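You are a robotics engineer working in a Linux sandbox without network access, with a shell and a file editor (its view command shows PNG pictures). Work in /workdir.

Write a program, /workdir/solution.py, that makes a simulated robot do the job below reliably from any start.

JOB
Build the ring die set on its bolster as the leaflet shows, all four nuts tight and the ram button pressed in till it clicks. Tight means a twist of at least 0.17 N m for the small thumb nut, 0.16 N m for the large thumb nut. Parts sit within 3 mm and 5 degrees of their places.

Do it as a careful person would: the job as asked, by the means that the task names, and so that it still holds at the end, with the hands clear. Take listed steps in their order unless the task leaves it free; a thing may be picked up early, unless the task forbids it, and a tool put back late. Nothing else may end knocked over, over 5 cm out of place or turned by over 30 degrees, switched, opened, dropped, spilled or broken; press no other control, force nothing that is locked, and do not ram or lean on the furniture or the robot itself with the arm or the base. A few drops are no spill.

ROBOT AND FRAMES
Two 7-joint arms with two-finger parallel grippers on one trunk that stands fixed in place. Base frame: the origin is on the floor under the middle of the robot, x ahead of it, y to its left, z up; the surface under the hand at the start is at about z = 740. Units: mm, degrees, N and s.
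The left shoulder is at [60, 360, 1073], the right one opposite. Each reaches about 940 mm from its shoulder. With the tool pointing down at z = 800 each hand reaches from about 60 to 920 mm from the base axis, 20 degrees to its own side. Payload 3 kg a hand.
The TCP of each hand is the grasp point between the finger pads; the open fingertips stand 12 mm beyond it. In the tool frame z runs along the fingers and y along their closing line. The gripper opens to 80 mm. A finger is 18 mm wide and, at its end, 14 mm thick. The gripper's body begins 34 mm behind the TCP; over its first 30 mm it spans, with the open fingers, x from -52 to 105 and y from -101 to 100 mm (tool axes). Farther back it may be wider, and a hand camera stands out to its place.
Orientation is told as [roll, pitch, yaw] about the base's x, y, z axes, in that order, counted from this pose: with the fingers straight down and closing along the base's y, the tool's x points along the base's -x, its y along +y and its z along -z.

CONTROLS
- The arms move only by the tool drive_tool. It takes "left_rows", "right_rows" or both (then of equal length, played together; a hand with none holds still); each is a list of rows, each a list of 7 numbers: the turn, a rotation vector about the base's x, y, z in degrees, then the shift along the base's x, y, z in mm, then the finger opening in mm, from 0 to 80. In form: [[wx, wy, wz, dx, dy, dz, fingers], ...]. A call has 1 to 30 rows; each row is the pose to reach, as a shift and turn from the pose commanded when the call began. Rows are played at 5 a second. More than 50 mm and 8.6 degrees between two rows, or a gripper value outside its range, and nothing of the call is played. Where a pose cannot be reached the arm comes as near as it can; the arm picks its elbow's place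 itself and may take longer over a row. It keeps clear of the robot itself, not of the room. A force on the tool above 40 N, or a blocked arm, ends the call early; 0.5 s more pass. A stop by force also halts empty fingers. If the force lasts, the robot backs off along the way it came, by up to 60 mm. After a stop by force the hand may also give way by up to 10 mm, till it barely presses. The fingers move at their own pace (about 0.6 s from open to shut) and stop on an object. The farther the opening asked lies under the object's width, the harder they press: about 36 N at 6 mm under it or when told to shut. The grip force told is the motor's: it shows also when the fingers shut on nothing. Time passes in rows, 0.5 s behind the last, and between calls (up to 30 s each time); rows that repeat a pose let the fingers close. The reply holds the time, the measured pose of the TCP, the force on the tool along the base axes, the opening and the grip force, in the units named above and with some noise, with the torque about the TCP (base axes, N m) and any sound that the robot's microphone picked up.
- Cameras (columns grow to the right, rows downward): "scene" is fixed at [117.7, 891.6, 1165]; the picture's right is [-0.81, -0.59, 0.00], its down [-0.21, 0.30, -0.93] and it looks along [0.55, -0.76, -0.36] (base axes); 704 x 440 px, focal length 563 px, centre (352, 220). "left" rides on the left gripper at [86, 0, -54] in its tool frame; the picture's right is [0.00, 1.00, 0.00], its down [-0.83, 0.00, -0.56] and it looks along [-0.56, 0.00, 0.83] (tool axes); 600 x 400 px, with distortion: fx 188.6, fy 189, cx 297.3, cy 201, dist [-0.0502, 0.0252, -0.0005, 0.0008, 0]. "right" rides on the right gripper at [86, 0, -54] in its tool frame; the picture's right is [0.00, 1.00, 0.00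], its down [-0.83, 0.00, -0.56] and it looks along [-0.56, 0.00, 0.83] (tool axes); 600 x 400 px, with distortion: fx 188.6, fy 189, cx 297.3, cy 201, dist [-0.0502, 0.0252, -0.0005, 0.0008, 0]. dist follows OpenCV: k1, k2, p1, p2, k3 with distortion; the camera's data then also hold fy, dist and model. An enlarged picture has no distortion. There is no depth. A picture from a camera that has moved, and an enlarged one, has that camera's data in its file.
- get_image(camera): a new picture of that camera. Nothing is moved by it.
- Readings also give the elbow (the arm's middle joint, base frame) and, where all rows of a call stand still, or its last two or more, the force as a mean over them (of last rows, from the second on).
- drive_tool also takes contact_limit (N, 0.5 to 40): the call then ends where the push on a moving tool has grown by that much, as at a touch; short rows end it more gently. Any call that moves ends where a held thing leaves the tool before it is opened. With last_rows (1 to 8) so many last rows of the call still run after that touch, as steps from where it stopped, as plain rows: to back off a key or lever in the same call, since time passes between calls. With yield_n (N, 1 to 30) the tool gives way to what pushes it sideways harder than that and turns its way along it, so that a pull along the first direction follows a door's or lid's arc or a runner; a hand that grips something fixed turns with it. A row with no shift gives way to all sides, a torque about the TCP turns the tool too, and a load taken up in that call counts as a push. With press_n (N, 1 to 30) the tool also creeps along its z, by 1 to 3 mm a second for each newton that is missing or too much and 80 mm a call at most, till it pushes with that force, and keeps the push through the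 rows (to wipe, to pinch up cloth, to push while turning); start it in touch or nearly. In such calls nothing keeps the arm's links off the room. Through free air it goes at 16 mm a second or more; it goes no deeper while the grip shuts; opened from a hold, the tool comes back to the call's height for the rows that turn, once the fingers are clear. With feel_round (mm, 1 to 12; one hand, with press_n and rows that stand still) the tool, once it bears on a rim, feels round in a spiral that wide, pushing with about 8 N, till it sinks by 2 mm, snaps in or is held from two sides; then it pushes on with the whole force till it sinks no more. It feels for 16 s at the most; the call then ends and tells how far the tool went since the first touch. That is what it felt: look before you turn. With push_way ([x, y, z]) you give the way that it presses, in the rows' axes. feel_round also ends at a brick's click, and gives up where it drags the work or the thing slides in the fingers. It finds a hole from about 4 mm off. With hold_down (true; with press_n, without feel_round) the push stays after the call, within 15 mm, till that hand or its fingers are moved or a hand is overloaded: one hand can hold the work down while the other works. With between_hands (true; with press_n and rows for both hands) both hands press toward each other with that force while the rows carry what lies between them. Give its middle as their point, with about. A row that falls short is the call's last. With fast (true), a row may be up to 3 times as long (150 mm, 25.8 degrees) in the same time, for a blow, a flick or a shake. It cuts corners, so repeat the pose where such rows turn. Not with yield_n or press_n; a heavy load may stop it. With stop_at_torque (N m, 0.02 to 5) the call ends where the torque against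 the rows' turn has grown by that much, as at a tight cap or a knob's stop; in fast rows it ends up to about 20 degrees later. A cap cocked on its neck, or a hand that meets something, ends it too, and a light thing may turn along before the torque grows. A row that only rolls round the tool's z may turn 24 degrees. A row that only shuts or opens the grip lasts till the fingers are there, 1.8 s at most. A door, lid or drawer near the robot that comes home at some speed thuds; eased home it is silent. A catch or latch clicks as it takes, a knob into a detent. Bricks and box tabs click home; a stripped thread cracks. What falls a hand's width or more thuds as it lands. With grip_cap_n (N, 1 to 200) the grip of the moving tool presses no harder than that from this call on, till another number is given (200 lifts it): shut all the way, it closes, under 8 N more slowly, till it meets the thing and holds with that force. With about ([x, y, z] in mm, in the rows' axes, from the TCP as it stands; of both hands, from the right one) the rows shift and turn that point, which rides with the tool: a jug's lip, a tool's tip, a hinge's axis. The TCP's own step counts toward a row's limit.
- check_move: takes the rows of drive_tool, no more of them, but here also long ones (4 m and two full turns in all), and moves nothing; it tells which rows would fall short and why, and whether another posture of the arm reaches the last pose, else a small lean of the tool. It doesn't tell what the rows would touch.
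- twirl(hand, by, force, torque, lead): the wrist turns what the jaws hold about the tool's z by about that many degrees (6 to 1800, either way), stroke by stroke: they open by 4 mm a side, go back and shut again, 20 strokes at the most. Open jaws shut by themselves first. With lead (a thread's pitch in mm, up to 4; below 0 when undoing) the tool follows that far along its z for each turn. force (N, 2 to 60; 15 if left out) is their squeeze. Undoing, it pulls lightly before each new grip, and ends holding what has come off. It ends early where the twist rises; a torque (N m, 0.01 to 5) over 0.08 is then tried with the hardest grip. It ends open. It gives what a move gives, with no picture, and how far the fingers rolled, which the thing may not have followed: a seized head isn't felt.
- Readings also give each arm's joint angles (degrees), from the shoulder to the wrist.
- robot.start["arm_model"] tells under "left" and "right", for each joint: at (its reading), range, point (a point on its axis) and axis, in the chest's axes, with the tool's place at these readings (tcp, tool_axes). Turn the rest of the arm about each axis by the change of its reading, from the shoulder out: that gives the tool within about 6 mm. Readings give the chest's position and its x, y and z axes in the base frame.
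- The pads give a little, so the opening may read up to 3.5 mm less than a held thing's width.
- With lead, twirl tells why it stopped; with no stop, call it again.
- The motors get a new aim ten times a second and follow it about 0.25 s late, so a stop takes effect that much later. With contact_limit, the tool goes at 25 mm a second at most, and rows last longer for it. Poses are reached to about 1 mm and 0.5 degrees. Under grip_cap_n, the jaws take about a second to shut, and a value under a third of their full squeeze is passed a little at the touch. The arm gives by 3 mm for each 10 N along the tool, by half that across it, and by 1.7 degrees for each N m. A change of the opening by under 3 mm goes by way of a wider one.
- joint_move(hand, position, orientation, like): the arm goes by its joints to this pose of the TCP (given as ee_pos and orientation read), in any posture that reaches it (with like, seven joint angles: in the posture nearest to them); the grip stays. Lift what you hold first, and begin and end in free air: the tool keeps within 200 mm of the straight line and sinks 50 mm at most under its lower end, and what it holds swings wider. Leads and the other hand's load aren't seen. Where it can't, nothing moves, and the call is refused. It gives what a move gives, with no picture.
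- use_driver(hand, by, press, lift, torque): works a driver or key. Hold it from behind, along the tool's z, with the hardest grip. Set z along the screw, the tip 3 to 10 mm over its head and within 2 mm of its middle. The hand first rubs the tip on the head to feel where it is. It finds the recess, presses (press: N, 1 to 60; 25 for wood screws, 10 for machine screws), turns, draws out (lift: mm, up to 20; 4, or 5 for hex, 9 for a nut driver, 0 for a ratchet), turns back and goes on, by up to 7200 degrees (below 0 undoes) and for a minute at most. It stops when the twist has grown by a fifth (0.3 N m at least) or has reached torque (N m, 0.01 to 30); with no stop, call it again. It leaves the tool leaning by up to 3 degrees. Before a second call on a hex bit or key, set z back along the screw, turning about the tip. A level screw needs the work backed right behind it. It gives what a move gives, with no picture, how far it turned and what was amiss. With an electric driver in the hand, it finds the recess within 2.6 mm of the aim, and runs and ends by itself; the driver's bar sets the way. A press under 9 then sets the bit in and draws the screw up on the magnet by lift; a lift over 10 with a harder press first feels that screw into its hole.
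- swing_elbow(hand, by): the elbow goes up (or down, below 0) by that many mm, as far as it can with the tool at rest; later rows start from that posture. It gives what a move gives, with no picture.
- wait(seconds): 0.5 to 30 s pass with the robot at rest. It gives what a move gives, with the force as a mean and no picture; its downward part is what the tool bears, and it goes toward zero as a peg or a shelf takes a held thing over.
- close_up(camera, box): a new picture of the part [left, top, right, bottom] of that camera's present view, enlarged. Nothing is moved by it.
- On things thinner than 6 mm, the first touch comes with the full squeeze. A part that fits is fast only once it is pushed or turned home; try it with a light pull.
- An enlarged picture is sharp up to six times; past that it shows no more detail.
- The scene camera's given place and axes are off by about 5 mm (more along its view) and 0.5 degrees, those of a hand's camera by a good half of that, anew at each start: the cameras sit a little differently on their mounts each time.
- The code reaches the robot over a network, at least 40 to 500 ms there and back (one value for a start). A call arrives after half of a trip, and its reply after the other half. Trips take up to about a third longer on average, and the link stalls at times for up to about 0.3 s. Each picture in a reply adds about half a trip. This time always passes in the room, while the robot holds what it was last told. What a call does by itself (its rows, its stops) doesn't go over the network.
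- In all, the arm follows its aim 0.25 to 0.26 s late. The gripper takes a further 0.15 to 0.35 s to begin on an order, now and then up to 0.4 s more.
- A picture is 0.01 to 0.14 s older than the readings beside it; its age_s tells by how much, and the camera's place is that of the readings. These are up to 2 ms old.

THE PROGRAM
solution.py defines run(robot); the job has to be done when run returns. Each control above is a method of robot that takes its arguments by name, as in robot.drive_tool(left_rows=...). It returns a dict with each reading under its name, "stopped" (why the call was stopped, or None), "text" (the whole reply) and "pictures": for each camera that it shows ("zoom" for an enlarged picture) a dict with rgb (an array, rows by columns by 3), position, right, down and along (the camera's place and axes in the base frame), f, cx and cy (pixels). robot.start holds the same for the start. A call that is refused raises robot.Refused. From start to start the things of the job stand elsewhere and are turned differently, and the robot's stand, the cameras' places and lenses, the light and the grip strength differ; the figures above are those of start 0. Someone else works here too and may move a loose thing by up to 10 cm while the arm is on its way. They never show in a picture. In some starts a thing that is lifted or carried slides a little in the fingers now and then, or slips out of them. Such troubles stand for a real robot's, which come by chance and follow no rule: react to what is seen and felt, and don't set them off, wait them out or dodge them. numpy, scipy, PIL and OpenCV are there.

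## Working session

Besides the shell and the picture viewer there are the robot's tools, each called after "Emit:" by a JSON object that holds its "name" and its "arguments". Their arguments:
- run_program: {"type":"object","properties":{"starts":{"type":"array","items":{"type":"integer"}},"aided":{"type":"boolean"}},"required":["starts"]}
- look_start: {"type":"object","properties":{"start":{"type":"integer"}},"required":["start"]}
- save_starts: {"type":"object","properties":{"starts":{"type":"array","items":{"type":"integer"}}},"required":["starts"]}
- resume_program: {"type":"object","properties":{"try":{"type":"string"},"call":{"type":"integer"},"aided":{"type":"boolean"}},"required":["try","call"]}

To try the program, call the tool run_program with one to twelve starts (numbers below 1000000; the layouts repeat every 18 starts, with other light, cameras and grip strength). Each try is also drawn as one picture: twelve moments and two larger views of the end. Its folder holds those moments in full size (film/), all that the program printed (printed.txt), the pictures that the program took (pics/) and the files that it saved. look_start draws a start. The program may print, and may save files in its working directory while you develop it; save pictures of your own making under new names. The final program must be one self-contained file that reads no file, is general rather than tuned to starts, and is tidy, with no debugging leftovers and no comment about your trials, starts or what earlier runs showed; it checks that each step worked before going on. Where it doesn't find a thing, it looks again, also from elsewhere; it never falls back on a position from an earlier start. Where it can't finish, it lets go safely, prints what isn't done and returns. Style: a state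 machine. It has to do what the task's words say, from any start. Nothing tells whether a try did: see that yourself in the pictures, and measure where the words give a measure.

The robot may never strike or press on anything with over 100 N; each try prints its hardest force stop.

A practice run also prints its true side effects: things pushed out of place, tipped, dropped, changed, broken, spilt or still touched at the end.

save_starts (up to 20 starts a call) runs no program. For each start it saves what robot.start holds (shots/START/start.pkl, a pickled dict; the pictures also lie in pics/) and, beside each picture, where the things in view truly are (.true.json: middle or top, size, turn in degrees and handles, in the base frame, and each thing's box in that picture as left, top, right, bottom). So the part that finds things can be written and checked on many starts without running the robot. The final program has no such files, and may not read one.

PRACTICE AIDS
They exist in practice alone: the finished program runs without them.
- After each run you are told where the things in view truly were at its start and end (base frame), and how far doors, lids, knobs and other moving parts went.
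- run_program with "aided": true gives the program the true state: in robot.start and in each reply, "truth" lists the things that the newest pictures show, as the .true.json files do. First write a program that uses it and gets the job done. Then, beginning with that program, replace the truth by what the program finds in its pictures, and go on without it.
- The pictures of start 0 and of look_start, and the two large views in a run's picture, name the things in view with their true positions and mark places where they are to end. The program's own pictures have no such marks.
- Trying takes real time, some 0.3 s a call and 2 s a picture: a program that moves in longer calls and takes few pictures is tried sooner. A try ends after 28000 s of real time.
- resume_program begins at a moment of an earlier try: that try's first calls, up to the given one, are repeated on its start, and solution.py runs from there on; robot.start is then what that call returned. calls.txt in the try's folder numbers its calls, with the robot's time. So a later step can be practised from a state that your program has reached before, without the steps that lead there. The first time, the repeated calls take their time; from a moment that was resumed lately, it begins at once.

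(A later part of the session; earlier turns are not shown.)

```bash
cd /workdir/dev; cat h_job.py z_dev.py
```

```text
# ---------------------------------------------------------------- the job

class State(Enum):
    SURVEY = auto()
    CHOOSE = auto()
    LOCATE = auto()
    SEARCH = auto()
    GRASP = auto()
    ALIGN = auto()
    LOWER = auto()
    TIGHTEN = auto()
    RELEASE = auto()
    CHECK = auto()
    PRESS = auto()
    GIVE_UP = auto()
    DONE = auto()


class Trouble(Exception):
    """The job cannot go on."""


LEANS = [sign * lean for lean in range(5, 51, 5) for sign in (1, -1)]
SURVEY_LEVEL = 326.0
SURVEY_BOX = (150, 30, 450, 230)


class Job:
    def __init__(self, robot):
        self.robot = robot
        self.left, self.right = self.arms = Arm(robot, "left"), Arm(robot, "right")
        self.bolster = None
        self.fixtures, self.loose, self.built = [], [], []
        self.todo = []
        self.arm = self.part = self.grasp = self.hold = self.spot = None

    def run(self):
        state = State.SURVEY
        while state is not State.DONE:
            try:
                state = getattr(self, state.name.lower() + "_state")()
            except Trouble as trouble:
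                print("Cannot go on:", trouble)
                state = State.GIVE_UP

    # ---- helpers

    @property
    def kind(self):
        return self.todo[0][0]

    @property
    def seat(self):
        return self.todo[0][1]

    def things(self, but=None):
        return [thing for thing in self.fixtures + self.built + self.loose if thing is not but]

    def rest_pose(self, arm):
        return tool_pose((420, 480 * arm.sign, BENCH + SURVEY_LEVEL))

    def move(self, arm, goal, opening=None):
        """Takes the tool to the goal by a clear way, with the other arm out of the way."""
        for other in self.arms:
            if other is not arm and np.linalg.norm(other.aim.p - self.rest_pose(other).p) > 20:
                self.travel(other, self.rest_pose(other))
        return self.travel(arm, goal, opening)

    def travel(self, arm, goal, opening=None):
        held = self.hold is not None and arm is self.arm
        load = self.hold(self.kind.shape.surface(4)) if held else None
        width = self.kind.width if held else max(arm.opening, opening or 0)
        goals = plan_route(arm, goal, width, self.things(), load)
        if goals is None:
            raise Trouble(f"no clear way for the {arm.side} hand")
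        stopped = arm.go(*goals, opening=opening)
        if stopped or np.linalg.norm(arm.pose.p - goal.p) > 4: log("travel", stopped, arm.pose.p - goal.p, arm.reply["text"][:300])  #D
        return stopped

    def fingers(self, arm, tool):
        return Thing(finger_shape(arm.gap), tool)

    def foot_of(self, part):
        return part.pose.shifted(BUTTON_IN_HOLDER) if part.shape is HOLDER else part.pose

    def release_pose(self):
        """Where the part is let go: in its seat, or as low as the palm can come down over the pin."""
        kind = self.kind
        lowest = kind.entry + 3.5 - PALM - kind.grip_height if kind.shape.cylinders else 0
        return self.seat.shifted(UP * max(0.0, lowest - kind.level))

    def best_setting(self, arm, hold):
        place = self.release_pose()
        choices = settings(arm, self.kind, hold, place, self.kind.entry + 20 - place.level)
        return roomiest(choices, self.kind.width + 6, self.fixtures + self.built)

    def plan_pick(self):
        """Chooses arm and grasp.  A part that cannot go straight to its seat gets a spot to be put first."""
        kind, foot = self.kind, self.foot_of(self.part)
        others = self.things(but=None if self.part.shape is HOLDER else self.part)
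        upright = grasp_pose(kind, np.zeros(3), 0).inverse()
        placers = {arm: found[0] + 2 * (arm is not self.arm)
                   for arm in self.arms if (found := self.best_setting(arm, upright))}
        opening = kind.width + 12
        direct = roomiest([(cost + placers[arm], arm, tool) for placer in placers
                           for cost, arm, tool in grasps(placer, kind, foot)], opening, others)
        if direct:
            _, self.arm, self.grasp = direct
            self.spot = None
            return
        any_way = roomiest([choice for arm in self.arms for choice in grasps(arm, kind, foot, [0] + LEANS)],
                           opening, others)
        if not any_way or not placers:
            raise Trouble(f"the {kind.name} cannot be reached")
        _, self.arm, self.grasp = any_way
        self.spot = self.free_spot(self.grasp.inverse() @ foot, list(placers))

    def free_spot(self, hold, placers):
        """A pose on the bench where this arm can put the part down and one of the placers can take it."""
        kind, others = self.kind, self.things(but=self.part)
        spots = []
        for x, y in itertools.product(range(-240, 61, 15), range(-330, 331, 15)):
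            spot = standing(*self.bolster((x, y, 0))[:2], yaw=90)
            free = min(thing.distance(spot([5 * UP]))[0] for thing in others) - kind.shape.radius
            spots.append((np.hypot(x, y) / 20 - min(free, 55), spot))
        for _, spot in sorted(spots, key=lambda s: s[0])[:300]:
            if (clearance(spot(kind.shape.surface(5)), others) > 12
                    and roomiest(settings(self.arm, kind, hold, spot, 60), kind.width + 10, others)
                    and roomiest([c for arm in placers for c in grasps(arm, kind, spot)], kind.width + 12, others)):
                return spot
        raise Trouble(f"no free spot for the {kind.name}")

    # ---- states

    def survey_views(self):
        views = []
        for arm in self.arms:
            for x, lean, order in ((440, 0, 1), (590, 0, -1), (760, 6, 1)):
                for y in (500, 300, 100)[::order]:
                    self.move(arm, tool_pose((x, y * arm.sign, BENCH + SURVEY_LEVEL), 0, -lean * Y), WIDE_OPEN)
                    views.append(arm.picture(SURVEY_BOX))
        return views

    def bolster_views(self, arm):
        middle = self.bolster((0, 0, 50))
        outline = self.bolster(BOLSTER.surface(30))
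        views = []
        for distance, yaw, lean in ((330, 0, 0), (250, 65, 0), (300, 35, 20), (300, -35, 20), (250, -65, 0)):
            tools = (arm.facing(middle, distance, arm.bearing(middle) + yaw, lean + more) for more in (0, 10, 20))
            tool = next(filter(arm.reaches, tools), None)
            if tool:
                self.move(arm, tool)
                views.append(arm.look(outline))
        return views

    def survey_state(self):
        views = self.survey_views()
        self.bolster, support = find_bolster(views)
        if support < 0.3:
            raise Trouble("the bolster is not to be seen")
        self.fixtures = [Thing(BOLSTER, self.bolster)]
        close = self.bolster_views(self.right)
        self.move(self.left, tool_pose(self.bolster((-150, 0, SURVEY_LEVEL)), 0, -30 * Y))
        ahead = self.left.picture((75, 0, 525, 300))
        close += self.bolster_views(self.left)
        self.bolster = calibrate(close, BOLSTER, self.bolster)
        leaflet, support = find_leaflet(views + [ahead], self.bolster)
        log("bolster", self.bolster.p, "leaflet", leaflet.p, support)  #D
        self.fixtures = [Thing(BOLSTER, self.bolster), Thing(LEAFLET, leaflet),
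                         Thing(LEAFLET_FOOT, leaflet @ LEAFLET_STAND.inverse())]
        for kind in LEAFLET_ORDER:
            seats = [self.bolster @ Pose((*at, kind.level), turn(UP * kind.yaw)) for at in kind.seats]
            seats.sort(key=lambda seat: -np.linalg.norm(seat.p - self.right.shoulder))
            self.todo += [(kind, seat) for seat in seats]
        self.loose = find_parts(Grid(views, *WORK_AREA, 1.6), [kind for kind, _ in self.todo], self.fixtures)
        log("found", len(self.loose), min(t.score for t in self.loose))  #D
        return State.CHOOSE

    def choose_state(self):
        if not self.todo:
            for arm in self.arms:
                self.travel(arm, self.rest_pose(arm))
            return State.DONE
        candidates = [thing for thing in self.loose if thing.kind is self.kind]
        if not candidates:
            return State.SEARCH
        self.part = min(candidates, key=lambda thing: np.linalg.norm(thing.pose.p - self.left.shoulder))
        log("==", self.kind.name, self.part.pose.p[:2], self.left.reply["time"], self.right.reply["time"])  #D
        return State.LOCATE

    def locate_state(self):
        self.plan_pick()
        arm, part = self.arm, self.part
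        if self.move(arm, self.grasp.shifted(60 * UP), min(WIDE_OPEN, self.kind.width + 40)):
            raise Trouble("stopped on the way")
        view = arm.look(part.pose(circle_points(0, 0, part.shape.radius + 25, 0, 10)[0].tolist()
                                  + [(0, 0, part.shape.height + 12)]))
        keep("hover", self, view)  #D
        seen = rate([view], self.kind, part.pose, [self.fingers(arm, view.tool)] + self.fixtures[:1])
        log("hover", arm.side, "yaw", arm.yaw(self.grasp), "lean", np.linalg.norm(lean_of(self.grasp)), "score", seen.score, seen.pose.p - part.pose.p, "spot", self.spot and self.spot.p)  #D
        if seen.score < 0.3:
            return State.SEARCH
        if part.shape.boxes and part.shape is not HOLDER:
            self.grasp = seen.pose @ part.pose.inverse() @ self.grasp
        else:
            self.grasp = self.grasp.shifted(seen.pose.p - part.pose.p)
        part.pose = seen.pose
        return State.GRASP

    def search_state(self):
        arm, wanted = self.arm or self.right, [kind for kind, _ in self.todo]
        views = self.survey_views()
        self.loose = find_parts(Grid(views, *WORK_AREA, 1.6), wanted, self.fixtures + self.built)
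        log("search found", len(self.loose), "of", len(wanted))  #D
        self.searches = getattr(self, "searches", 0) + 1
        if self.searches > 3 or not any(thing.kind is self.kind for thing in self.loose):
            raise Trouble(f"the {self.kind.name} is not to be seen")
        return State.CHOOSE

    def grasp_state(self):
        arm, kind, part = self.arm, self.kind, self.part
        opening = kind.width + 12
        above = kind.shape.height - kind.grip_height + FINGERTIP + 8
        arm.go(self.grasp.shifted(UP * (above + 10)), opening=opening, step=25)
        stopped = arm.go(self.grasp, step=5, contact_limit=6)
        if stopped:
            log("grasp stopped", arm.reply["text"][:300])  #D
            arm.go(self.grasp.shifted(60 * UP))
            return State.SEARCH
        arm.drive([arm.aim] * 3, 0.0)
        foot = self.foot_of(part)
        self.hold = arm.pose.inverse() @ foot
        log("gripped", arm.gap, kind.width, "F", arm.force, "hold", self.hold.p, arm.reply[arm.side + "_finger_force"])  #D
        keep("gripped", self, self.look_in_hand())  #D
        if abs(arm.gap - kind.width + 1) > 3:
            self.hold = None
            arm.drive([arm.aim] * 2, opening)
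            arm.go(self.grasp.shifted(60 * UP))
            return State.SEARCH
        self.loose.remove(part)
        if part.shape is HOLDER:
            self.fixtures.append(Thing(Shape(boxes=HOLDER.boxes), part.pose))
        stopped = arm.go(arm.aim.shifted(25 * UP), step=12)
        log("lifted", stopped, arm.gap, "F", arm.force, "M", arm.moment)  #D
        return State.ALIGN

    def look_in_hand(self, *more):
        points = (self.arm.pose @ self.hold)(self.kind.shape.surface(8))
        return self.arm.look(np.vstack([points + shift for shift in (6 * UP, -12 * UP)] + list(more)))

    def setting(self):
        if self.spot:
            found = roomiest(settings(self.arm, self.kind, self.hold, self.spot, 60), self.kind.width + 10,
                             self.things())
        else:
            found = self.best_setting(self.arm, self.hold)
        if not found:
            raise Trouble(f"no room to put the {self.kind.name} down")
        return found[2]

    def align_state(self):
        arm, kind = self.arm, self.kind
        tool = self.setting()
        place = tool @ self.hold
        rise = 25 if self.spot else kind.entry + 10 - place.level
        stopped = self.move(arm, tool.shifted(UP * rise))
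        view = self.look_in_hand()
        keep("carried", self, view)  #D
        expected = view.tool @ self.hold
        seen, support = fit([view], kind.shape, expected, [1.5, 1.5, 0.3, 0.5, 0.5, 0.5], [self.fingers(arm, view.tool)])
        hold = view.tool.inverse() @ seen
        log("carried", stopped, arm.gap, "yaw", arm.yaw(tool), "support", support, "moved", hold.p - self.hold.p, turn_vector(hold.R @ self.hold.R.T), "room", room(arm, tool, kind.width + 6, self.things()))  #D
        if stopped or abs(arm.gap - kind.width + 1) > 3:
            self.hold = None
            keep("lost", self, arm.picture((0, 0, 600, 400)))  #D
            return State.SEARCH
        self.hold = hold
        self.target, self.rise = place @ hold.inverse(), rise
        return State.LOWER

    def lower_state(self):
        arm, kind = self.arm, self.kind
        place = self.target @ self.hold
        rests = self.spot or place.level < kind.level + 0.5
        goal = self.target.shifted(-3 * UP * bool(rests))
        start = self.target.shifted(UP * (self.rise - 4))
        for attempt in range(3):
            stopped = arm.drive(arm.route(start, goal, step=4) if attempt == 0 else arm.route(goal, step=4), contact_limit=8)
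            now = arm.pose @ self.hold
            log("lowered", stopped and stopped[:40], "off", now.p - place.p, "level", now.level, "F", arm.force, "M", arm.moment)  #D
            if now.level < place.level + 2 or kind.pitch or kind is BUTTON:
                break
            keep("stuck", self, self.look_in_hand())  #D
            stopped = arm.drive([arm.aim] * 3, press_n=10, feel_round=3)
            arm.lose_track()
            now = arm.pose @ self.hold
            log("felt", arm.reply["text"][:260], "off", now.p - place.p, "F", arm.force)  #D
            goal = goal.shifted((arm.pose.p - goal.p) * (1, 1, 0))
        return State.TIGHTEN if kind.pitch and not self.spot else State.RELEASE

    def free_arc(self):
        """The widest range of yaw that the hand can sweep on the nut."""
        arm, kind = self.arm, self.kind
        middle = arm.bearing(self.seat.p) - 45 * arm.sign
        arcs = [[]]
        for yaw in np.arange(middle - 135, middle + 135, 2.0):
            tools = [grasp_pose(kind, self.seat.p + UP * rise, yaw) for rise in (0, kind.entry - kind.level)]
            if all(min(room(arm, tool, kind.width + 5, self.fixtures + self.built)) > 2 for tool in tools):
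                arcs[-1].append(yaw)
            else:
                arcs.append([])
        now = arm.yaw(arm.aim)
        arc = min((a for a in arcs if a), key=lambda a: max(a[0] - now, now - a[-1]))
        log("arcs", [(round(a[0]), round(a[-1])) for a in arcs if a], now)  #D
        return max(arc[0], now - 140), min(arc[-1], now + 140)

    def tighten_state(self):
        arm, kind = self.arm, self.kind
        low, high = self.free_arc()
        high = min(high, low + 160)
        level = (arm.pose @ self.hold).level
        opening = kind.width + 5
        turned = 0

        def at(yaw):
            return grasp_pose(kind, np.r_[self.seat.p[:2], BENCH + level], yaw)

        def sweep(first, last):
            return [at(yaw) for yaw in np.linspace(first, last, int(np.ceil(abs(last - first) / 22)) + 1)[1:]]

        arm.drive(sweep(arm.yaw(arm.aim), low) or [arm.aim])
        log("first turn", arm.reply["text"][:400])  #D
        for batch in range(12):
            poses, openings = [], []
            strokes = max(1, 30 // (2 + 2 * len(sweep(low, high))))
            for _ in range(strokes):
                poses += [at(low)] + sweep(low, high) + [at(high)] + sweep(high, low)
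                openings += [opening] * (1 + len(sweep(low, high))) + [0] * (1 + len(sweep(low, high)))
            t0 = arm.reply["time"]
            stopped = arm.drive(poses, openings, stop_at_torque=0.25)
            turned += strokes * (high - low)
            view = self.look_in_hand()
            keep("turning", self, view)  #D
            seen, support = fit([view], kind.shape, standing(*self.seat.p[:2], level), [0.2, 0.2, 3, 0, 0, 0], [self.fingers(arm, view.tool)])
            log("turned", turned, stopped, "t", arm.reply["time"] - t0, "nut", seen.level, support, "hand", (arm.pose @ self.hold).level, "F", arm.force, "M", arm.moment, arm.gap)  #D
            if support > 0.3:
                level = min(level, seen.level)
            if stopped:
                log(arm.reply["text"][:400])  #D
                break
        return State.RELEASE

    def release_state(self):
        arm, kind = self.arm, self.kind
        place = self.spot and arm.pose @ self.hold
        arm.drive([arm.aim] * 2, kind.width + (10 if self.spot else 6))
        log("released", arm.reply["text"].split("\n")[0][:100], "F", arm.force)  #D
        self.hold = None
        stopped = arm.go(arm.aim.shifted(UP * (60 if self.spot else max(35, kind.entry + 20 - arm.aim.level))), step=20)
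        if stopped: log("rise", stopped)  #D
        if self.spot:
            self.part = Thing(kind.shape, standing(*place.p[:2], yaw=heading(place.R[:, 0])), kind)
            self.loose.append(self.part)
            return State.LOCATE
        return State.CHECK

    def check_state(self):
        arm, kind = self.arm, self.kind
        arm.drive([arm.aim], min(WIDE_OPEN, kind.width + 30))
        points = self.seat(kind.shape.surface(8))
        view = arm.look(np.vstack([points + 15 * UP, points - 8 * UP]))
        keep("placed", self, view)  #D
        screens = [self.fingers(arm, view.tool)] + self.fixtures[:1] + self.built
        seen, support = fit([view], kind.shape, self.seat, [1, 1, 2, 0.3, 0.3, 1], screens)
        log("placed", support, seen.p - self.seat.p)  #D
        self.built.append(Thing(kind.shape, self.seat, kind))
        if kind is BUTTON:
            return State.PRESS
        del self.todo[0]
        return State.CHOOSE

    def press_state(self):
        arm = self.arm
        top = self.seat((0, 0, BUTTON.shape.height + FINGERTIP))
        yaw = arm.yaw(arm.aim)
        arm.go(tool_pose(top + 14 * UP, yaw), opening=0.0)
        for limit in (5, 10, 10, 10):
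            arm.go(tool_pose(top - 12 * UP, yaw), step=2, contact_limit=limit)
            log("press", arm.pose.p - top, arm.force, arm.reply["text"][:300])  #D
        arm.go(tool_pose(top + 45 * UP, yaw))
        arm.drive([arm.aim] * 2, 60)
        keep("pressed", self, arm.look(self.seat(BUTTON.shape.surface(5) * 2)))  #D
        del self.todo[0]
        return State.CHOOSE

    def give_up_state(self):
        print("Not done:", ", ".join(kind.name for kind, _ in self.todo))
        return State.DONE


def run(robot):
    job = Job(robot)
    try:  #D
        job.run()
    finally:  #D
        dump(job)  #D


import pickle
KEPT = []
def log(*a):
    def f(x):
        if isinstance(x, (float, np.floating)): return f"{x:.2f}".rstrip('0').rstrip('.')
        if isinstance(x, (np.ndarray, tuple)): return "[" + " ".join(f"{v:.1f}" if abs(v) >= 1 else f"{v:.2f}" for v in np.ravel(x)) + "]"
        return str(x).replace("\n", " | ")
    LINES.append(" ".join(map(f, a)))
    open("log.txt", "a").write(LINES[-1] + "\n")
LINES = []
def keep(tag, job, v):
    P = lambda p: p and (p.p, p.R)
    KEPT.append(dict(tag=tag, line=len(LINES), kind=job.todo and job.kind.name, jpg=cv2.imencode(".png", v.rgb)[1], f=v.focal, centre=v.centre, camera=P(v.camera), tool=P(v.tool),
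        hold=P(job.hold), seat=job.todo and P(job.seat), part=job.part and P(job.part.pose), gap=v.arm.gap, side=v.arm.side, built=[(t.kind.name, P(t.pose)) for t in job.built], bolster=P(job.bolster)))
    return v
def dump(job):
    pickle.dump(KEPT, open("kept.pkl", "wb"))
```

```bash
cd /workdir/dev; cat lib.py kv.py t4.py t6.py t2.py x_collect.py; ls ../runs; ls ../shots; nproc; free -g
```

```text
# dev-only helpers
import pickle,json,glob,time,sys,os
sys.path.insert(0,'/workdir/dev')
def source(*names): return ''.join(open(f'/workdir/dev/{n}.py').read() for n in names)
exec(source('a_head','b_shape','c_vision','d_arm','e_parts','f_find','g_plan','h_job','z_dev'))
def sheet(ims,out,cols=3,scale=1):
    ims=[cv2.resize(i,None,fx=scale,fy=scale,interpolation=cv2.INTER_AREA) if scale!=1 else i for i in ims]
    h=max(i.shape[0] for i in ims);w=max(i.shape[1] for i in ims);rows=-(-len(ims)//cols);S=np.zeros((rows*h,cols*w,3),np.uint8)
    for j,i in enumerate(ims): S[j//cols*h:j//cols*h+i.shape[0],j%cols*w:j%cols*w+i.shape[1]]=i
    cv2.imwrite(out,S[...,::-1])
def load(k):
    d=pickle.load(open(sorted(glob.glob(f'/workdir/runs/01[12]_start{k}/data.pkl'))[-1],'rb'))
    class R: start=d['start']
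    arms={s:Arm(R,s) for s in('left','right')}
    V={}
    for tag,side,p,r in d['log']:
        arms[side].note(r);v=View(p,arms[side]);v.reply=r;V.setdefault(tag,[]).append(v)
    return arms,V,Pose(*d['bol'])
def truth(k):
    T={}
    for c in ['scene','left','right']:
        for t in json.load(open(f'/workdir/shots/{k%18}/pics/000_{c}.true.json'))['things']:
            T[(t['name'],tuple(t['centre']))]=t
    return list(T.values())
def draw(v,items,k=1,colour=(0,255,255)):
    im=cv2.resize(v.rgb,None,fx=k,fy=k,interpolation=cv2.INTER_CUBIC) if k!=1 else v.rgb.copy()
    for sh,pose in items:
        P,_=sh.edges(pose.inverse()(v.camera.p),np.linalg.norm(pose.p-v.camera.p)/v.focal*4/k)
        for u in (v.project(pose(P))+.5)*k-.5:
            if abs(u).max()<1e4: cv2.circle(im,(int(round(u[0])),int(round(u[1]))),0,colour,1)
    return im
from lib import *
np.set_printoptions(suppress=True,linewidth=200,precision=2)
K={q.name:q for q in LEAFLET_ORDER}
class KV(View):
    def __init__(s,d):
        s.d=d;s.rgb=cv2.imdecode(d['jpg'],1);s.focal=d['f'];s.centre=d['centre'];s._c=Pose(*d['camera']);s._t=Pose(*d['tool'])
        s.tones=100*np.log(cv2.GaussianBlur(s.rgb.astype(np.float32),(0,0),0.8)+40)
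        s.tag=d['tag'];s.kind=K.get(d['kind']) if d['kind'] else None;s.gap=d['gap']
        for n in('hold','seat','part','bolster'): setattr(s,n,Pose(*d[n]) if d.get(n) else None)
    camera=property(lambda s:s._c);tool=property(lambda s:s._t)
def kept(run): return [KV(d) for d in pickle.load(open(f'/workdir/runs/{run}/kept.pkl','rb'))]
def label(im,t):
    im=im.copy();cv2.putText(im,t,(4,16),0,.55,(255,255,0),1,cv2.LINE_AA);return im
from t2 import *
out={}
for k in map(int,sys.argv[1:]):
    arms,V,bol=load(k);t=time.time()
    b,s=find_bolster(V['survey']);print(k,b.p.round(),round(s,2),round(time.time()-t,1),end=' ')
    if np.linalg.norm(b.p-bol.p)>20: print();continue
    arms,V,bol=cal(k);t=time.time()
    l,s=find_leaflet(V['survey']+V['leaflet'],bol);print('leaflet',l.p.round(),round(heading(l.R[:,0]),1),round(s,2),round(time.time()-t,1),end=' ')
    known=[Thing(BOLSTER,bol),Thing(LEAFLET,l),Thing(LEAFLET_FOOT,l@LEAFLET_STAND.inverse())];t=time.time()
    wanted=[q for q in LEAFLET_ORDER for _ in q.seats]
    F=find_parts(Grid(V["survey"],*WORK_AREA,1.6),wanted,known);print(len(F),round(time.time()-t,1))
    for t in truth(k):
        if not any(f.kind.name==t['name'] and np.linalg.norm(f.pose.p[:2]-t['centre'][:2])<3 for f in F): print('  MISSED',t['name'],t['centre'])
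    print('   ',[(f.kind.name,f.pose.p[:2].round().tolist(),round(float(f.score),2)) for f in F if f.score<.5 or f.kind is LARGE_NUT])
    pickle.dump(dict(bol=(bol.p,bol.R),leaflet=(l.p,l.R),parts=[(f.kind.name,f.pose.p,f.pose.R) for f in F]),open(f'layout{k}.pkl','wb'))
from lib import *
np.set_printoptions(suppress=True,linewidth=200,precision=1)
def setup(k):
    class R: start=pickle.load(open(f'../shots/{k}/start.pkl','rb'))
    L=pickle.load(open(f'layout{k}.pkl','rb'));job=Job(R)
    job.bolster=Pose(*L['bol']);leaflet=Pose(*L['leaflet'])
    job.fixtures=[Thing(BOLSTER,job.bolster),Thing(LEAFLET,leaflet),Thing(LEAFLET_FOOT,leaflet@LEAFLET_STAND.inverse())]
    K={q.name:q for q in LEAFLET_ORDER}
    job.loose=[Thing(K[n].at_rest,Pose(p,R),K[n]) for n,p,R in L['parts']]
    if k==17 and len(job.loose)<19: job.loose.append(Thing(ROD.shape,standing(959,-308),ROD))
    for kind in LEAFLET_ORDER:
        seats=[job.bolster@Pose((*at,kind.level),turn(UP*kind.yaw)) for at in kind.seats]
        seats.sort(key=lambda seat:-np.linalg.norm(seat.p-job.right.shoulder));job.todo+=[(kind,s) for s in seats]
    for a in job.arms:
        def drive(poses,openings=None,a=a,**kw):
            a.rows=getattr(a,'rows',0)+len(poses);a.aim=a.pose=poses[-1];a.top=max(p.level for p in poses)
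            if openings is not None: a.opening=np.ravel(openings)[-1]
        a.drive=drive
    return job
if __name__=='__main__':
  for k in map(int,sys.argv[1:]):
    job=setup(k);t0=time.time();print('L',k,end=' ')
    while job.todo:
        kind=job.kind;job.choose_state()
        try:
            while True:
                job.plan_pick();a=job.arm;g=job.grasp
                r=room(a,g,kind.width+12,job.things(but=None if kind is BUTTON else job.part));lean=np.linalg.norm(lean_of(g))
                if job.spot or min(r)<5 and kind is not BUTTON or a.stretch(g)>712: print(f'[{kind.name} {a.side[0]} lean {lean:.0f} room {r[0]:.0f},{r[1]:.0f} str {a.stretch(g):.0f}',('spot '+str(job.spot.p[:2].round())) if job.spot else '',end='] ')
                job.move(a,g.shifted(60*UP),min(80,kind.width+40));a.aim=g.shifted(25*UP)
                job.hold=g.inverse()@job.foot_of(job.part);job.loose.remove(job.part)
                tool=job.setting();place=tool@job.hold
                job.move(a,tool.shifted(UP*(25 if job.spot else kind.entry+10-place.level)))
                if k==0: print('\n  ',kind.name,a.side,'yaw',round(a.yaw(tool)),np.round(room(a,tool,kind.width+6,job.things()),1),'top',round(a.top),end=' ')
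                job.hold=None;a.opening=kind.width+6
                a.aim=tool.shifted(UP*(60 if job.spot else max(35,kind.entry+20-tool.level)))
                if not job.spot: break
                job.part=Thing(kind.shape,standing(*place.p[:2],yaw=heading(place.R[:,0])),kind);job.loose.append(job.part)
            if kind.pitch:
                a0=a.aim;a.aim=tool;lo,hi=job.free_arc();a.aim=a0
                if hi-lo<100: print(f'(arc {hi-lo:.0f})',end=' ')
        except Trouble as e:
            print('!!!',kind.name,e,end=' ');job.hold=None
            if job.part in job.loose: job.loose.remove(job.part)
        job.built.append(Thing(kind.shape,job.seat,kind));del job.todo[0]
    print('| rows',job.left.rows+job.right.rows,'cpu',round(time.time()-t0),flush=True)
from t1 import *
import meas
def cal(k):
    f=f'/tmp/cal{k}.pkl';arms,V,bol=load(k)
    if not os.path.exists(f):
        p=calibrate(V['cal'],B,bol)
        pickle.dump((p.p,p.R,{s:(a.camera_bias,a.mount.p,a.mount_error.p,a.mount_error.R) for s,a in arms.items()}),open(f,'wb'))
    p,R,A=pickle.load(open(f,'rb'))
    for s,a in arms.items(): a.camera_bias,a.mount.p=A[s][:2];a.mount_error=Pose(*A[s][2:])
    return arms,V,Pose(p,R)
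def mv(v):
    c=v.camera;return meas.V(dict(rgb=v.rgb,position=c.p,right=c.R[:,0],down=c.R[:,1],along=c.R[:,2],f=v.focal,cx=v.centre[0]+.5,cy=v.centre[1]+.5),'c')
def hit(v,uv,level):
    c=v.camera;d=c.R@np.r_[(np.array(uv)-v.centre)/v.focal,1];return c.p+d*(740+level-c.p[2])/d[2]
import pickle
def mk():
    cyl=[];box=[(0,0,68,85,0,20)]
    for s in(1,-1):
        cyl+=[(0,s*58,8,20,121),(0,s*58,3.85,121,141.5),(s*46,0,8.8,20,38),(s*46,0,2.8,38,61)];box.append((0,s*96,12,11,0,8))
    return Shape(cyl,box,[(0,0,11.6,20)])
B=mk()
def run(robot):
    arms=[Arm(robot,s) for s in('left','right')]
    log=[];views=[]
    def keep(tag,a,v):
        log.append((tag,a.side,dict(rgb=v.rgb,f=v.focal,cx=v.centre[0]+.5,cy=v.centre[1]+.5,position=v.reported.p,right=v.reported.R[:,0],down=v.reported.R[:,1],along=v.reported.R[:,2]),{k:x for k,x in a.reply.items() if k not in('pictures','text')}))
        return v
    def park(a): a.go(tool_pose((420,480*a.sign,BENCH+320),0))
    park(arms[1])
    for a in arms:
        for i,x in enumerate((440,580,720)):
            for y in (100,300,500)[::(1 if (i%2==0)==(a.sign>0) else -1)]:
                st=a.go(tool_pose((x,y*a.sign,BENCH+326)))
                if st: print('stop',st)
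                views.append(keep('survey',a,a.picture([150,30,450,230])))
        park(a)
    bol,sup=find_bolster(views);print(bol.p.round(),round(sup,2))
    pts=bol([(x,y,0) for x in(-68,68) for y in(-105,105)]+[(0,y,141) for y in(-58,58)])
    for a in arms:
        b=a.bearing(bol.p);mid=bol((0,0,50))
        if a.sign>0:
            a.go(tool_pose(bol((-150,0,330)),0,(0,-30,0)));keep('leaflet',a,a.picture([75,0,525,300]))
        for dist,yaw,lean in((330,b,0),(250,b+65,0),(300,b+35,20),(250,b,-15),(300,b-35,20),(250,b-65,0)):
            t=a.facing(mid,dist,yaw,lean)
            st=a.go(t)
            keep('cal',a,a.look(pts))
        park(a)
    pickle.dump(dict(log=log,start={k:v for k,v in robot.start.items()},bol=(bol.p,bol.R)),open('data.pkl','wb'))
002_start0
003_start0
004_start0
005_start0
006_start0
008_start0
008_start18
009_start0
010_start1
011_start0
011_start1
011_start10
011_start11
011_start2
011_start3
011_start4
011_start5
011_start6
011_start7
011_start8
011_start9
012_start11
012_start12
012_start13
012_start14
012_start15
012_start16
012_start17
013_start0
013_start1
013_start3
014_start1
015_start1
016_start1
017_start1
0
1
10
11
12
13
14
15
16
17
18
2
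3
35
4
5
53
6
7
8
9
2
               total        used        free      shared  buff/cache   available
Mem:               3           0           3           0           0           3
Swap:              0           0           0
```

View /workdir/start0/pics/000_scene.png

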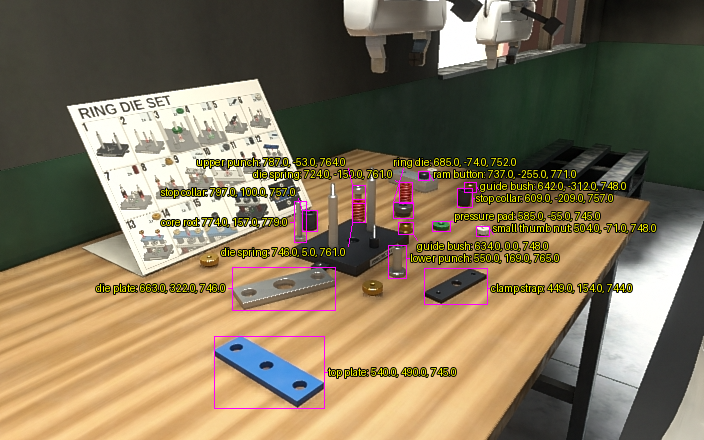

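```bash
cd /workdir; ls pics runs/013_start1 runs/003_start0 runs/003_start0/pics runs/002_start0/pics | head -120; grep -v "travel None" runs/013_start1/log.txt | cut -c1-220 | head -120
```

```text
pics:
m.png
m2.png
scenes0.png
scenes1.png

runs/002_start0/pics:
000_left.json
000_left.png
000_right.json
000_right.png
000_scene.json
000_scene.png
001_zoom.json
001_zoom.png
002_zoom.json
002_zoom.png
003_zoom.json
003_zoom.png
004_zoom.json
004_zoom.png
005_zoom.json
005_zoom.png
006_zoom.json
006_zoom.png
007_zoom.json
007_zoom.png
008_zoom.json
008_zoom.png
009_zoom.json
009_zoom.png

runs/003_start0:
calls.txt
film
film.png
pics
printed.txt
solution.py

runs/003_start0/pics:
000_left.json
000_left.png
000_right.json
000_right.png
000_scene.json
000_scene.png
002_left.json
002_left.png
005_left.json
005_left.png
007_left.json
007_left.png

runs/013_start1:
calls.txt
film
film.png
kept.pkl
log.txt
pics
printed.txt
solution.py
bolster [615.4 85.1 740.0] leaflet [783.6 99.2 747.1] 0.95
found 19 0.45
== core rod [465.1 -45.6] 98.6 78.3
hover left yaw -90 lean 0 score 0.67 [0.22 -1.1 0.00] spot None
gripped 9.6 10 F [-0.35 0.04 0.09] hold [0.03 -0.05 72.2] 38.9
lifted None 9.6 F [-0.50 -0.70 -1.1] M [0.00 -0.01 -0.01]
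carried None 9.6 yaw -55.19 support 0.84 moved [-0.54 0.41 -0.60] [0.19 -1.7 0.00] room [24.0 11.0]
lowered None off [-0.06 -1.3 -1.4] level 12.62 F [-0.40 0.40 2.9] M [0.08 0.04 0.01]
released time: 147.9 F [-0.25 0.02 0.11]
placed 0.79 [-0.65 0.47 1.0]
== pressure pad [487.6 7.6] 150.6 78.3
hover left yaw -112.5 lean 0 score 0.79 [0.18 -0.40 -0.00] spot None
gripped 32.6 34 F [-0.02 -0.05 -0.05] hold [0.62 0.34 13.9] 38.5
lifted None 32.6 F [0.30 -0.70 -0.70] M [0.01 0.02 0.00]
carried None 32.6 yaw -127.59 support 0.77 moved [-3.1 0.05 1.3] [-0.24 -1.2 0.00] room [14.7 6.4]
lowered None off [0.40 -1.9 0.27] level 48.77 F [-0.30 -0.30 -0.80] M [-0.01 -0.01 0.03]
released time: 173.8 F [-0.09 -0.12 -0.18]
placed 0.93 [-0.31 -0.34 0.14]
== lower punch [486.1 94.5] 176.9 78.3
hover left yaw -127.5 lean 0 score 0.73 [-0.03 -0.62 -0.00] spot None
gripped 15.7 16 F [-0.17 0.05 0.14] hold [-0.79 0.68 44.6] 38.6
lifted None 15.7 F [0.00 0.80 -0.10] M [0.02 0.02 0.00]
carried None 15.7 yaw -127.49 support 0.77 moved [-1.0 -0.37 0.11] [0.06 0.72 -0.00] room [5.4 9.1]
lowered stopped in row 21 (left hand): the force off [0.96 -0.30 -0.28] level 29.72 F [-0.30 0.00 -0.30] M [0.02 0.03 -0.02]
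released time: 199.8 F [-0.07 -0.12 0.01]
placed 0.85 [1.0 0.65 0.44]
== clamp strap [676.3 238.2] 202.5 78.3
hover left yaw -34.8 lean 0 score 0.9 [-0.29 -0.11 -0.00] spot None
gripped 33.8 34 F [0.16 -0.02 0.28] hold [39.0 -0.62 13.8] 39.1
lifted None 33.8 F [-0.10 0.40 -2.1] M [-0.05 -0.09 -0.02]
carried None 33.8 yaw -0.35 support 0.78 moved [0.01 0.75 -0.02] [0.57 -0.39 0.02] room [11.0 3.8]
lowered stopped in row 19 (left hand): the force off [0.87 -0.23 0.32] level 38.32 F [-0.20 0.40 -2.2] M [0.00 -0.09 0.01]
released time: 227.8 F [-0.26 -0.04 -0.41]
placed 0.82 [0.57 -0.56 0.64]
== small thumb nut [461.7 -259.2] 231.1 78.3
hover left yaw -0 lean 0 score 0.71 [-0.39 -0.04 -0.00] spot None
gripped 24 24.8 F [0.07 -0.23 0.00] hold [0.45 0.25 17.3] 38.5
lifted None 24 F [0.30 0.30 -0.80] M [0.00 -0.02 -0.02]
carried None 24 yaw -0.19 support 0.72 moved [-3.0 0.21 1.7] [-0.26 -1.7 -0.00] room [5.2 11.5]
lowered stopped in row 5 (left hand): the force  off [0.12 -0.05 14.7] level 60.65 F [-0.20 -1.0 0.30] M [0.03 0.02 -0.05]
arcs [(-189, -173), (-9, 7)] -0.1
```

```bash
cd /workdir; python3 - <<'E'
import cv2,glob
for f in sorted(glob.glob('runs/002_start0/pics/*zoom.png')): print(f,cv2.imread(f).shape)
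E
grep -v "travel None" runs/013_start3/log.txt | cut -c1-200 | tail -90; ls runs/00[4-9]*/pics | grep -c png
```

```text
runs/002_start0/pics/001_zoom.png (440, 704, 3)
runs/002_start0/pics/002_zoom.png (440, 704, 3)
runs/002_start0/pics/003_zoom.png (440, 704, 3)
runs/002_start0/pics/004_zoom.png (440, 704, 3)
runs/002_start0/pics/005_zoom.png (440, 704, 3)
runs/002_start0/pics/006_zoom.png (440, 704, 3)
runs/002_start0/pics/007_zoom.png (440, 704, 3)
runs/002_start0/pics/008_zoom.png (396, 600, 3)
runs/002_start0/pics/009_zoom.png (396, 600, 3)
released time: 510.2 F [-0.37 -0.05 0.57]
placed 0.6 [-1.6 -0.36 5.5]
== die spring [520.3 7.2] 513.1 409.4
hover left yaw 7.5 lean 0 score 0.81 [0.19 -0.05 -0.00] spot None
gripped 27 28 F [-0.06 0.16 0.03] hold [-0.38 -0.34 42.4] 43.3
lifted None 27 F [-0.80 0.70 -0.50] M [-0.02 0.01 0.00]
carried None 27 yaw 22.12 support 0.81 moved [-1.5 0.23 0.93] [-0.06 0.39 0.00] room [8.7 17.2]
lowered None off [0.82 0.55 0.39] level 69.39 F [3.2 1.1 -0.50] M [0.00 0.01 0.01]
released time: 537.3 F [1.0 0.51 -0.07]
placed 0.89 [0.55 0.61 -1.2]
== die spring [404.5 -151.0] 540.6 409.4
hover left yaw 15 lean 0 score 0.84 [0.47 0.30 -0.00] spot None
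gripped 27 28 F [-0.07 0.09 -0.13] hold [0.04 0.12 41.9] 43
lifted None 27 F [0.70 -0.30 -1.1] M [0.04 0.04 0.00]
carried None 27 yaw 25.02 support 0.8 moved [-1.3 -0.26 0.82] [-0.06 0.59 0.00] room [8.8 17.3]
lowered None off [0.89 0.84 0.69] level 69.69 F [3.5 1.6 0.20] M [0.00 -0.03 0.00]
released time: 567.9 F [0.70 0.35 -0.07]
placed 0.91 [-0.12 0.58 -1.2]
== guide bush [397.0 75.5] 571.3 409.4
hover left yaw 22.5 lean 0 score 0.64 [0.07 -0.21 -0.00] spot None
gripped 21.8 23 F [-0.01 -0.18 -0.31] hold [-0.32 0.35 19.2] 43.4
lifted None 21.8 F [-0.40 0.60 -0.60] M [-0.01 0.04 0.01]
carried None 21.8 yaw 22.32 support 0.78 moved [-4.6 -0.28 2.8] [-0.17 -3.0 0.03] room [6.2 17.0]
lowered stopped in row 12 (left hand): the force off [1.7 1.1 25.1] level 116.65 F [1.1 1.1 0.90] M [0.00 -0.07 0.01]
felt time: 598.9 | left_ee_pos: [614.2, 142.6, 848.9] | left_orientation: [-0.7, 2.8, 22.5] | left_ft_force: [0.3, -0.1, 0.0] | left_mean force: [2.23, 1.23, 2.49] | left_moment: [0.0, -0.03, -0.01] |
lowered None off [2.7 1.5 0.30] level 91.8 F [-0.50 0.40 -1.2] M [0.02 0.01 0.03]
released time: 601.8 F [0.01 0.07 -0.15]
placed 0.86 [0.49 0.49 -2.1]
== guide bush [722.9 -200.9] 605.1 409.4
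hover right yaw 45 lean 0 score 0.7 [0.09 -0.16 -0.00] spot None
gripped 21.9 23 F [-0.02 -0.03 0.04] hold [0.32 -0.21 19.0] 43.2
lifted None 21.9 F [0.40 0.10 -0.50] M [-0.03 0.00 0.00]
carried None 21.9 yaw 44.83 support 0.71 moved [-2.4 0.45 1.8] [-1.2 1.3 0.03] room [6.2 16.9]
lowered None off [1.6 1.6 1.9] level 93.37 F [3.4 4.5 0.70] M [0.03 -0.02 -0.01]
released time: 635.5 F [-0.02 0.12 -0.11]
placed 0.87 [0.92 0.91 -2.4]
== die plate [735.6 175.2] 611.1 638.9
hover left yaw -95.54 lean 0 score 0.86 [0.37 -0.34 -0.00] spot None
gripped 53.7 54 F [-0.30 0.05 0.67] hold [-5.9 0.33 14.4] 42.6
lifted None 53.7 F [0.30 -0.30 -5.6] M [0.01 0.04 0.00]
carried None 53.7 yaw -90.28 support 0.59 moved [-0.10 -0.11 2.8] [0.03 0.20 -0.01] room [8.2 3.9]
lowered stopped in row 23 (left hand): the force off [-0.24 0.26 0.56] level 67.56 F [-0.70 -0.20 -3.1] M [-0.28 0.01 -0.06]
released time: 668.9 F [-0.23 0.33 -0.36]
placed 0.94 [0.11 0.42 -0.46]
== ring die [489.6 94.5] 672.4 643.7
hover left yaw -7.5 lean 0 score 0.73 [0.33 0.10 -0.00] spot None
gripped 40.5 42 F [-0.17 -0.07 0.19] hold [-0.19 -0.26 25.8] 42.5
lifted None 40.5 F [-0.30 -0.30 -1.2] M [0.03 -0.01 -0.01]
carried None 40.5 yaw -52.48 support 0.75 moved [-2.2 0.08 1.0] [-0.07 -0.98 -0.00] room [2.2 13.7]
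lowered None off [0.39 -0.45 -1.4] level 66.15 F [1.9 0.50 1.1] M [-0.08 -0.07 -0.01]
released time: 698.9 F [0.27 -0.19 -0.28]
placed 0.77 [0.63 -0.97 -2.5]
== stop collar [535.1 -89.9] 701.8 643.7
hover left yaw -60 lean 0 score 0.83 [0.36 -0.28 -0.00] spot None
gripped 28.7 30 F [-0.21 -0.18 0.20] hold [0.06 -0.04 33.3] 42.4
lifted None 28.7 F [-0.40 0.50 -1.9] M [-0.01 0.03 0.01]
carried None 28.7 yaw -60.08 support 0.83 moved [-0.68 -0.20 0.40] [-0.28 0.77 0.00] room [10.0 17.7]
lowered None off [0.32 -0.43 -0.80] level 78.2 F [-0.20 -2.5 3.9] M [-0.02 0.04 -0.01]
released time: 730.0 F [-0.02 -0.45 0.12]
placed 0.88 [-0.15 0.54 -0.85]
== stop collar [717.0 -87.7] 733.3 643.7
hover right yaw 0 lean 0 score 0.84 [0.49 0.08 -0.00] spot None
gripped 28.7 30 F [0.15 0.05 -0.09] hold [-0.49 -0.44 34.6] 43
lifted None 28.7 F [0.00 -0.60 -1.6] M [0.03 0.00 0.02]
carried None 28.7 yaw -24.78 support 0.85 moved [-0.60 0.23 0.22] [0.03 -0.72 -0.00] room [9.6 18.0]
lowered None off [0.58 0.08 -0.73] level 78.27 F [-0.30 -0.20 3.1] M [-0.02 -0.06 0.00]
released time: 763.7 F [-0.23 0.03 0.90]
placed 0.8 [0.27 -0.28 -1.3]
== top plate [739.2 444.0] 738.4 767
hover left yaw -33.98 lean 0 score 0.93 [0.52 -0.08 -0.00] spot None
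gripped 43.8 44 F [-0.33 -0.30 0.47] hold [-0.35 0.27 13.8] 43.5
lifted None 43.8 F [0.00 -0.20 -4.3] M [0.01 -0.02 0.01]
carried None 43.8 yaw -90.07 support 0.91 moved [0.13 -0.44 0.22] [0.34 0.05 -0.00] room [25.0 25.0]
lowered None off [-0.05 -0.13 -0.42] level 113.58 F [-1.7 1.1 1.7] M [-0.19 0.11 0.04]
released time: 797.4 F [-0.15 -0.06 -0.68]
placed 0.93 [0.33 0.11 -0.59]
== large thumb nut [401.8 245.3] 800.3 772.4
hover left yaw -90 lean 0 score 0.61 [-0.25 -0.06 0.00] spot None
gripped 30.4 30 F [-0.24 -0.06 0.10] hold [0.08 -0.11 16.5] 43.1
lifted None 30.4 F [-0.20 0.30 -1.1] M [-0.02 -0.02 -0.01]
travel stopped in row 10 (left hand): the held thing left the tool; the commanded pose is now the measured one [-114.1 54.3 30.0] time: 818.9 | left_ee_pos: [501.3, 196.8, 938.0] | left_orientation: [
carried stopped in row 10 (left hand): the held thing left the tool; the commanded pose is now the measured one 0 yaw -90.38 support 0 moved [0.00 0.00 -0.00] [-0.00 -0.00 0.00] room [4.5 25.0]
search found 4 of 4
== large thumb nut [485.6 246.7] 852.6 878
hover left yaw -0 lean 0 score 0.53 [-2.1 -0.22 -0.00] spot None
gripped 30.3 30 F [-0.01 -0.01 0.25] hold [0.06 -0.04 17.4] 43.5
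lifted None 30.3 F [0.40 -0.60 -1.0] M [0.03 0.02 -0.04]
carried None 30.3 yaw -0.28 support 0.58 moved [-0.28 0.00 1.7] [-0.49 -0.88 -0.02] room [5.4 25.0]
lowered stopped in row 6 (left hand): the force  off [0.35 -0.11 17.4] level 141.4 F [-0.60 0.30 0.00] M [0.01 -0.01 0.03]
arcs [(-201, 67)] -0.2
167
```

```bash
cd /workdir; python3 - <<'E'
import cv2,glob,numpy as np
fs=sorted(glob.glob('runs/00[4-6]*/pics/*zoom.png'))
print(len(fs))
ims=[cv2.resize(cv2.imread(f),(240,160)) for f in fs[:48]]
for i,(im,f) in enumerate(zip(ims,fs)): cv2.putText(im,f[5:8]+f[-13:-9],(2,14),0,.5,(0,255,255),1)
while len(ims)%8: ims.append(ims[0]*0)
cv2.imwrite('pics/m.png',np.vstack([np.hstack(ims[i:i+8]) for i in range(0,len(ims),8)]))
E
```

```text
88
```

View /workdir/pics/m.png

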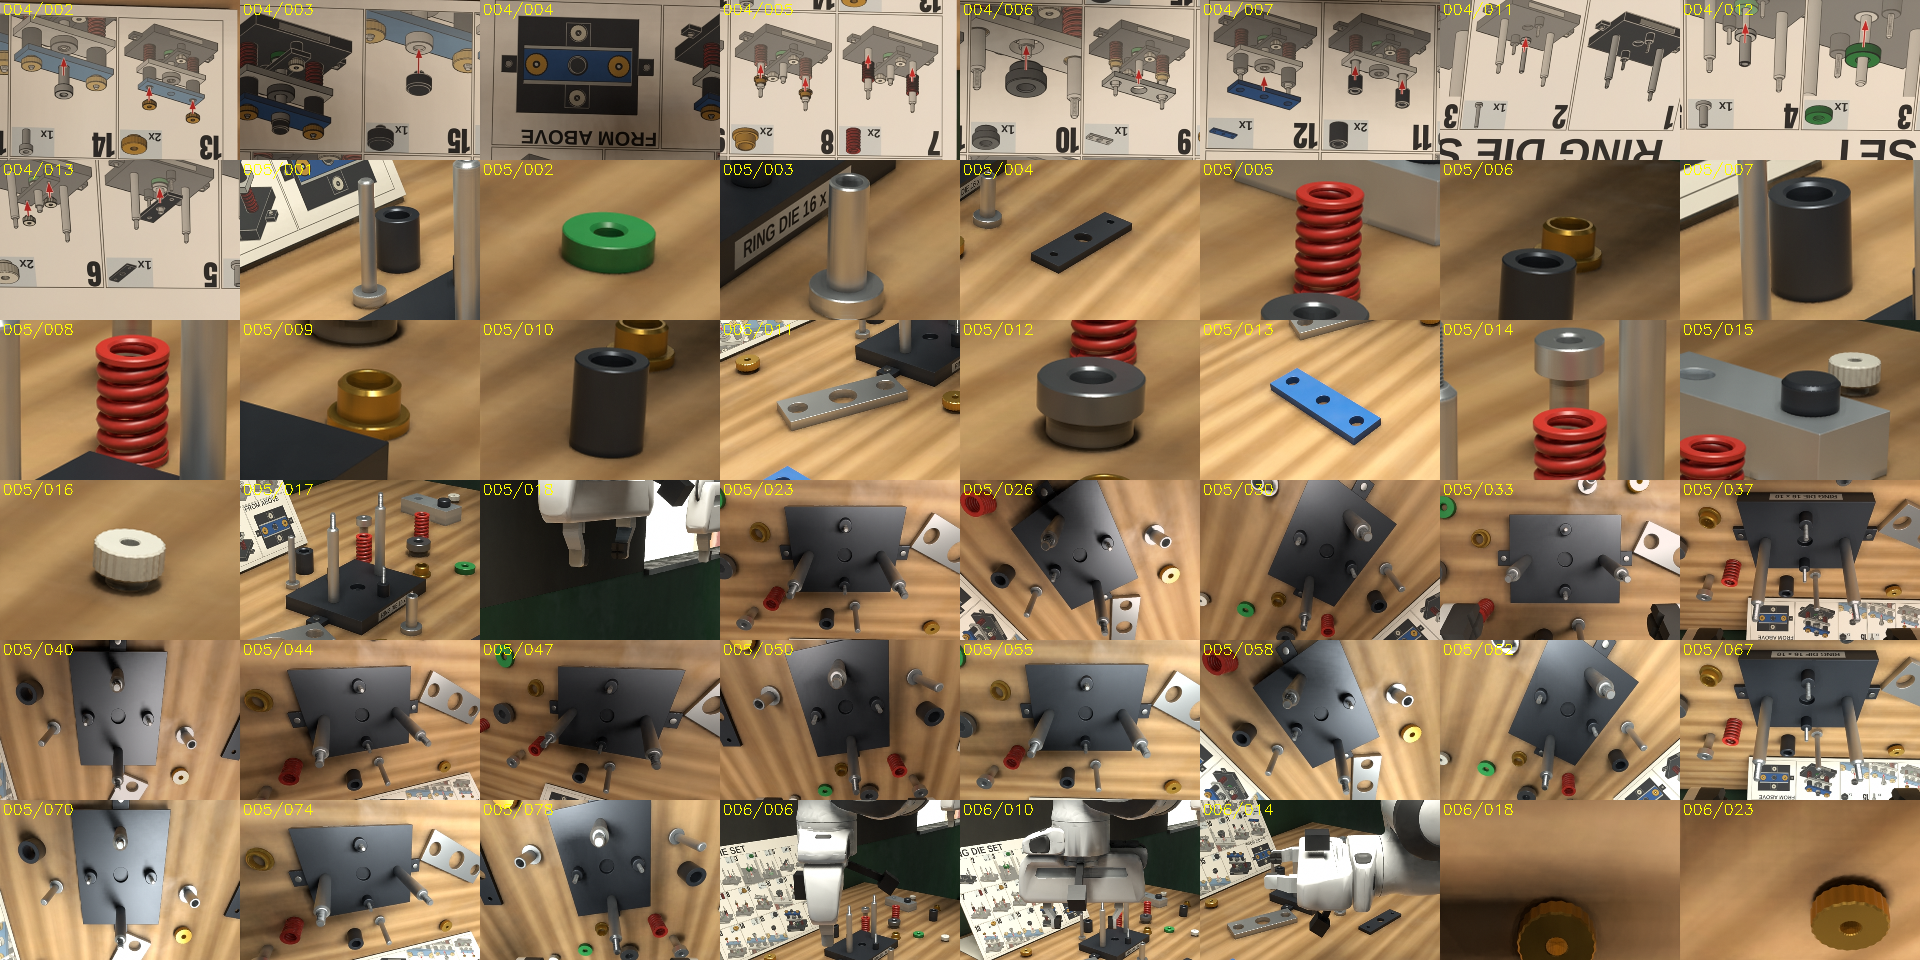

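```bash
cd /workdir; python3 - <<'E'
import cv2,glob,numpy as np
ims=[cv2.resize(cv2.imread(f'runs/004_start0/pics/{n}_zoom.png')[::-1,::-1],(900,600),interpolation=cv2.INTER_CUBIC) for n in ('002','003')]
cv2.imwrite('pics/m.png',np.hstack(ims))
E
```

```text
(no output)
```

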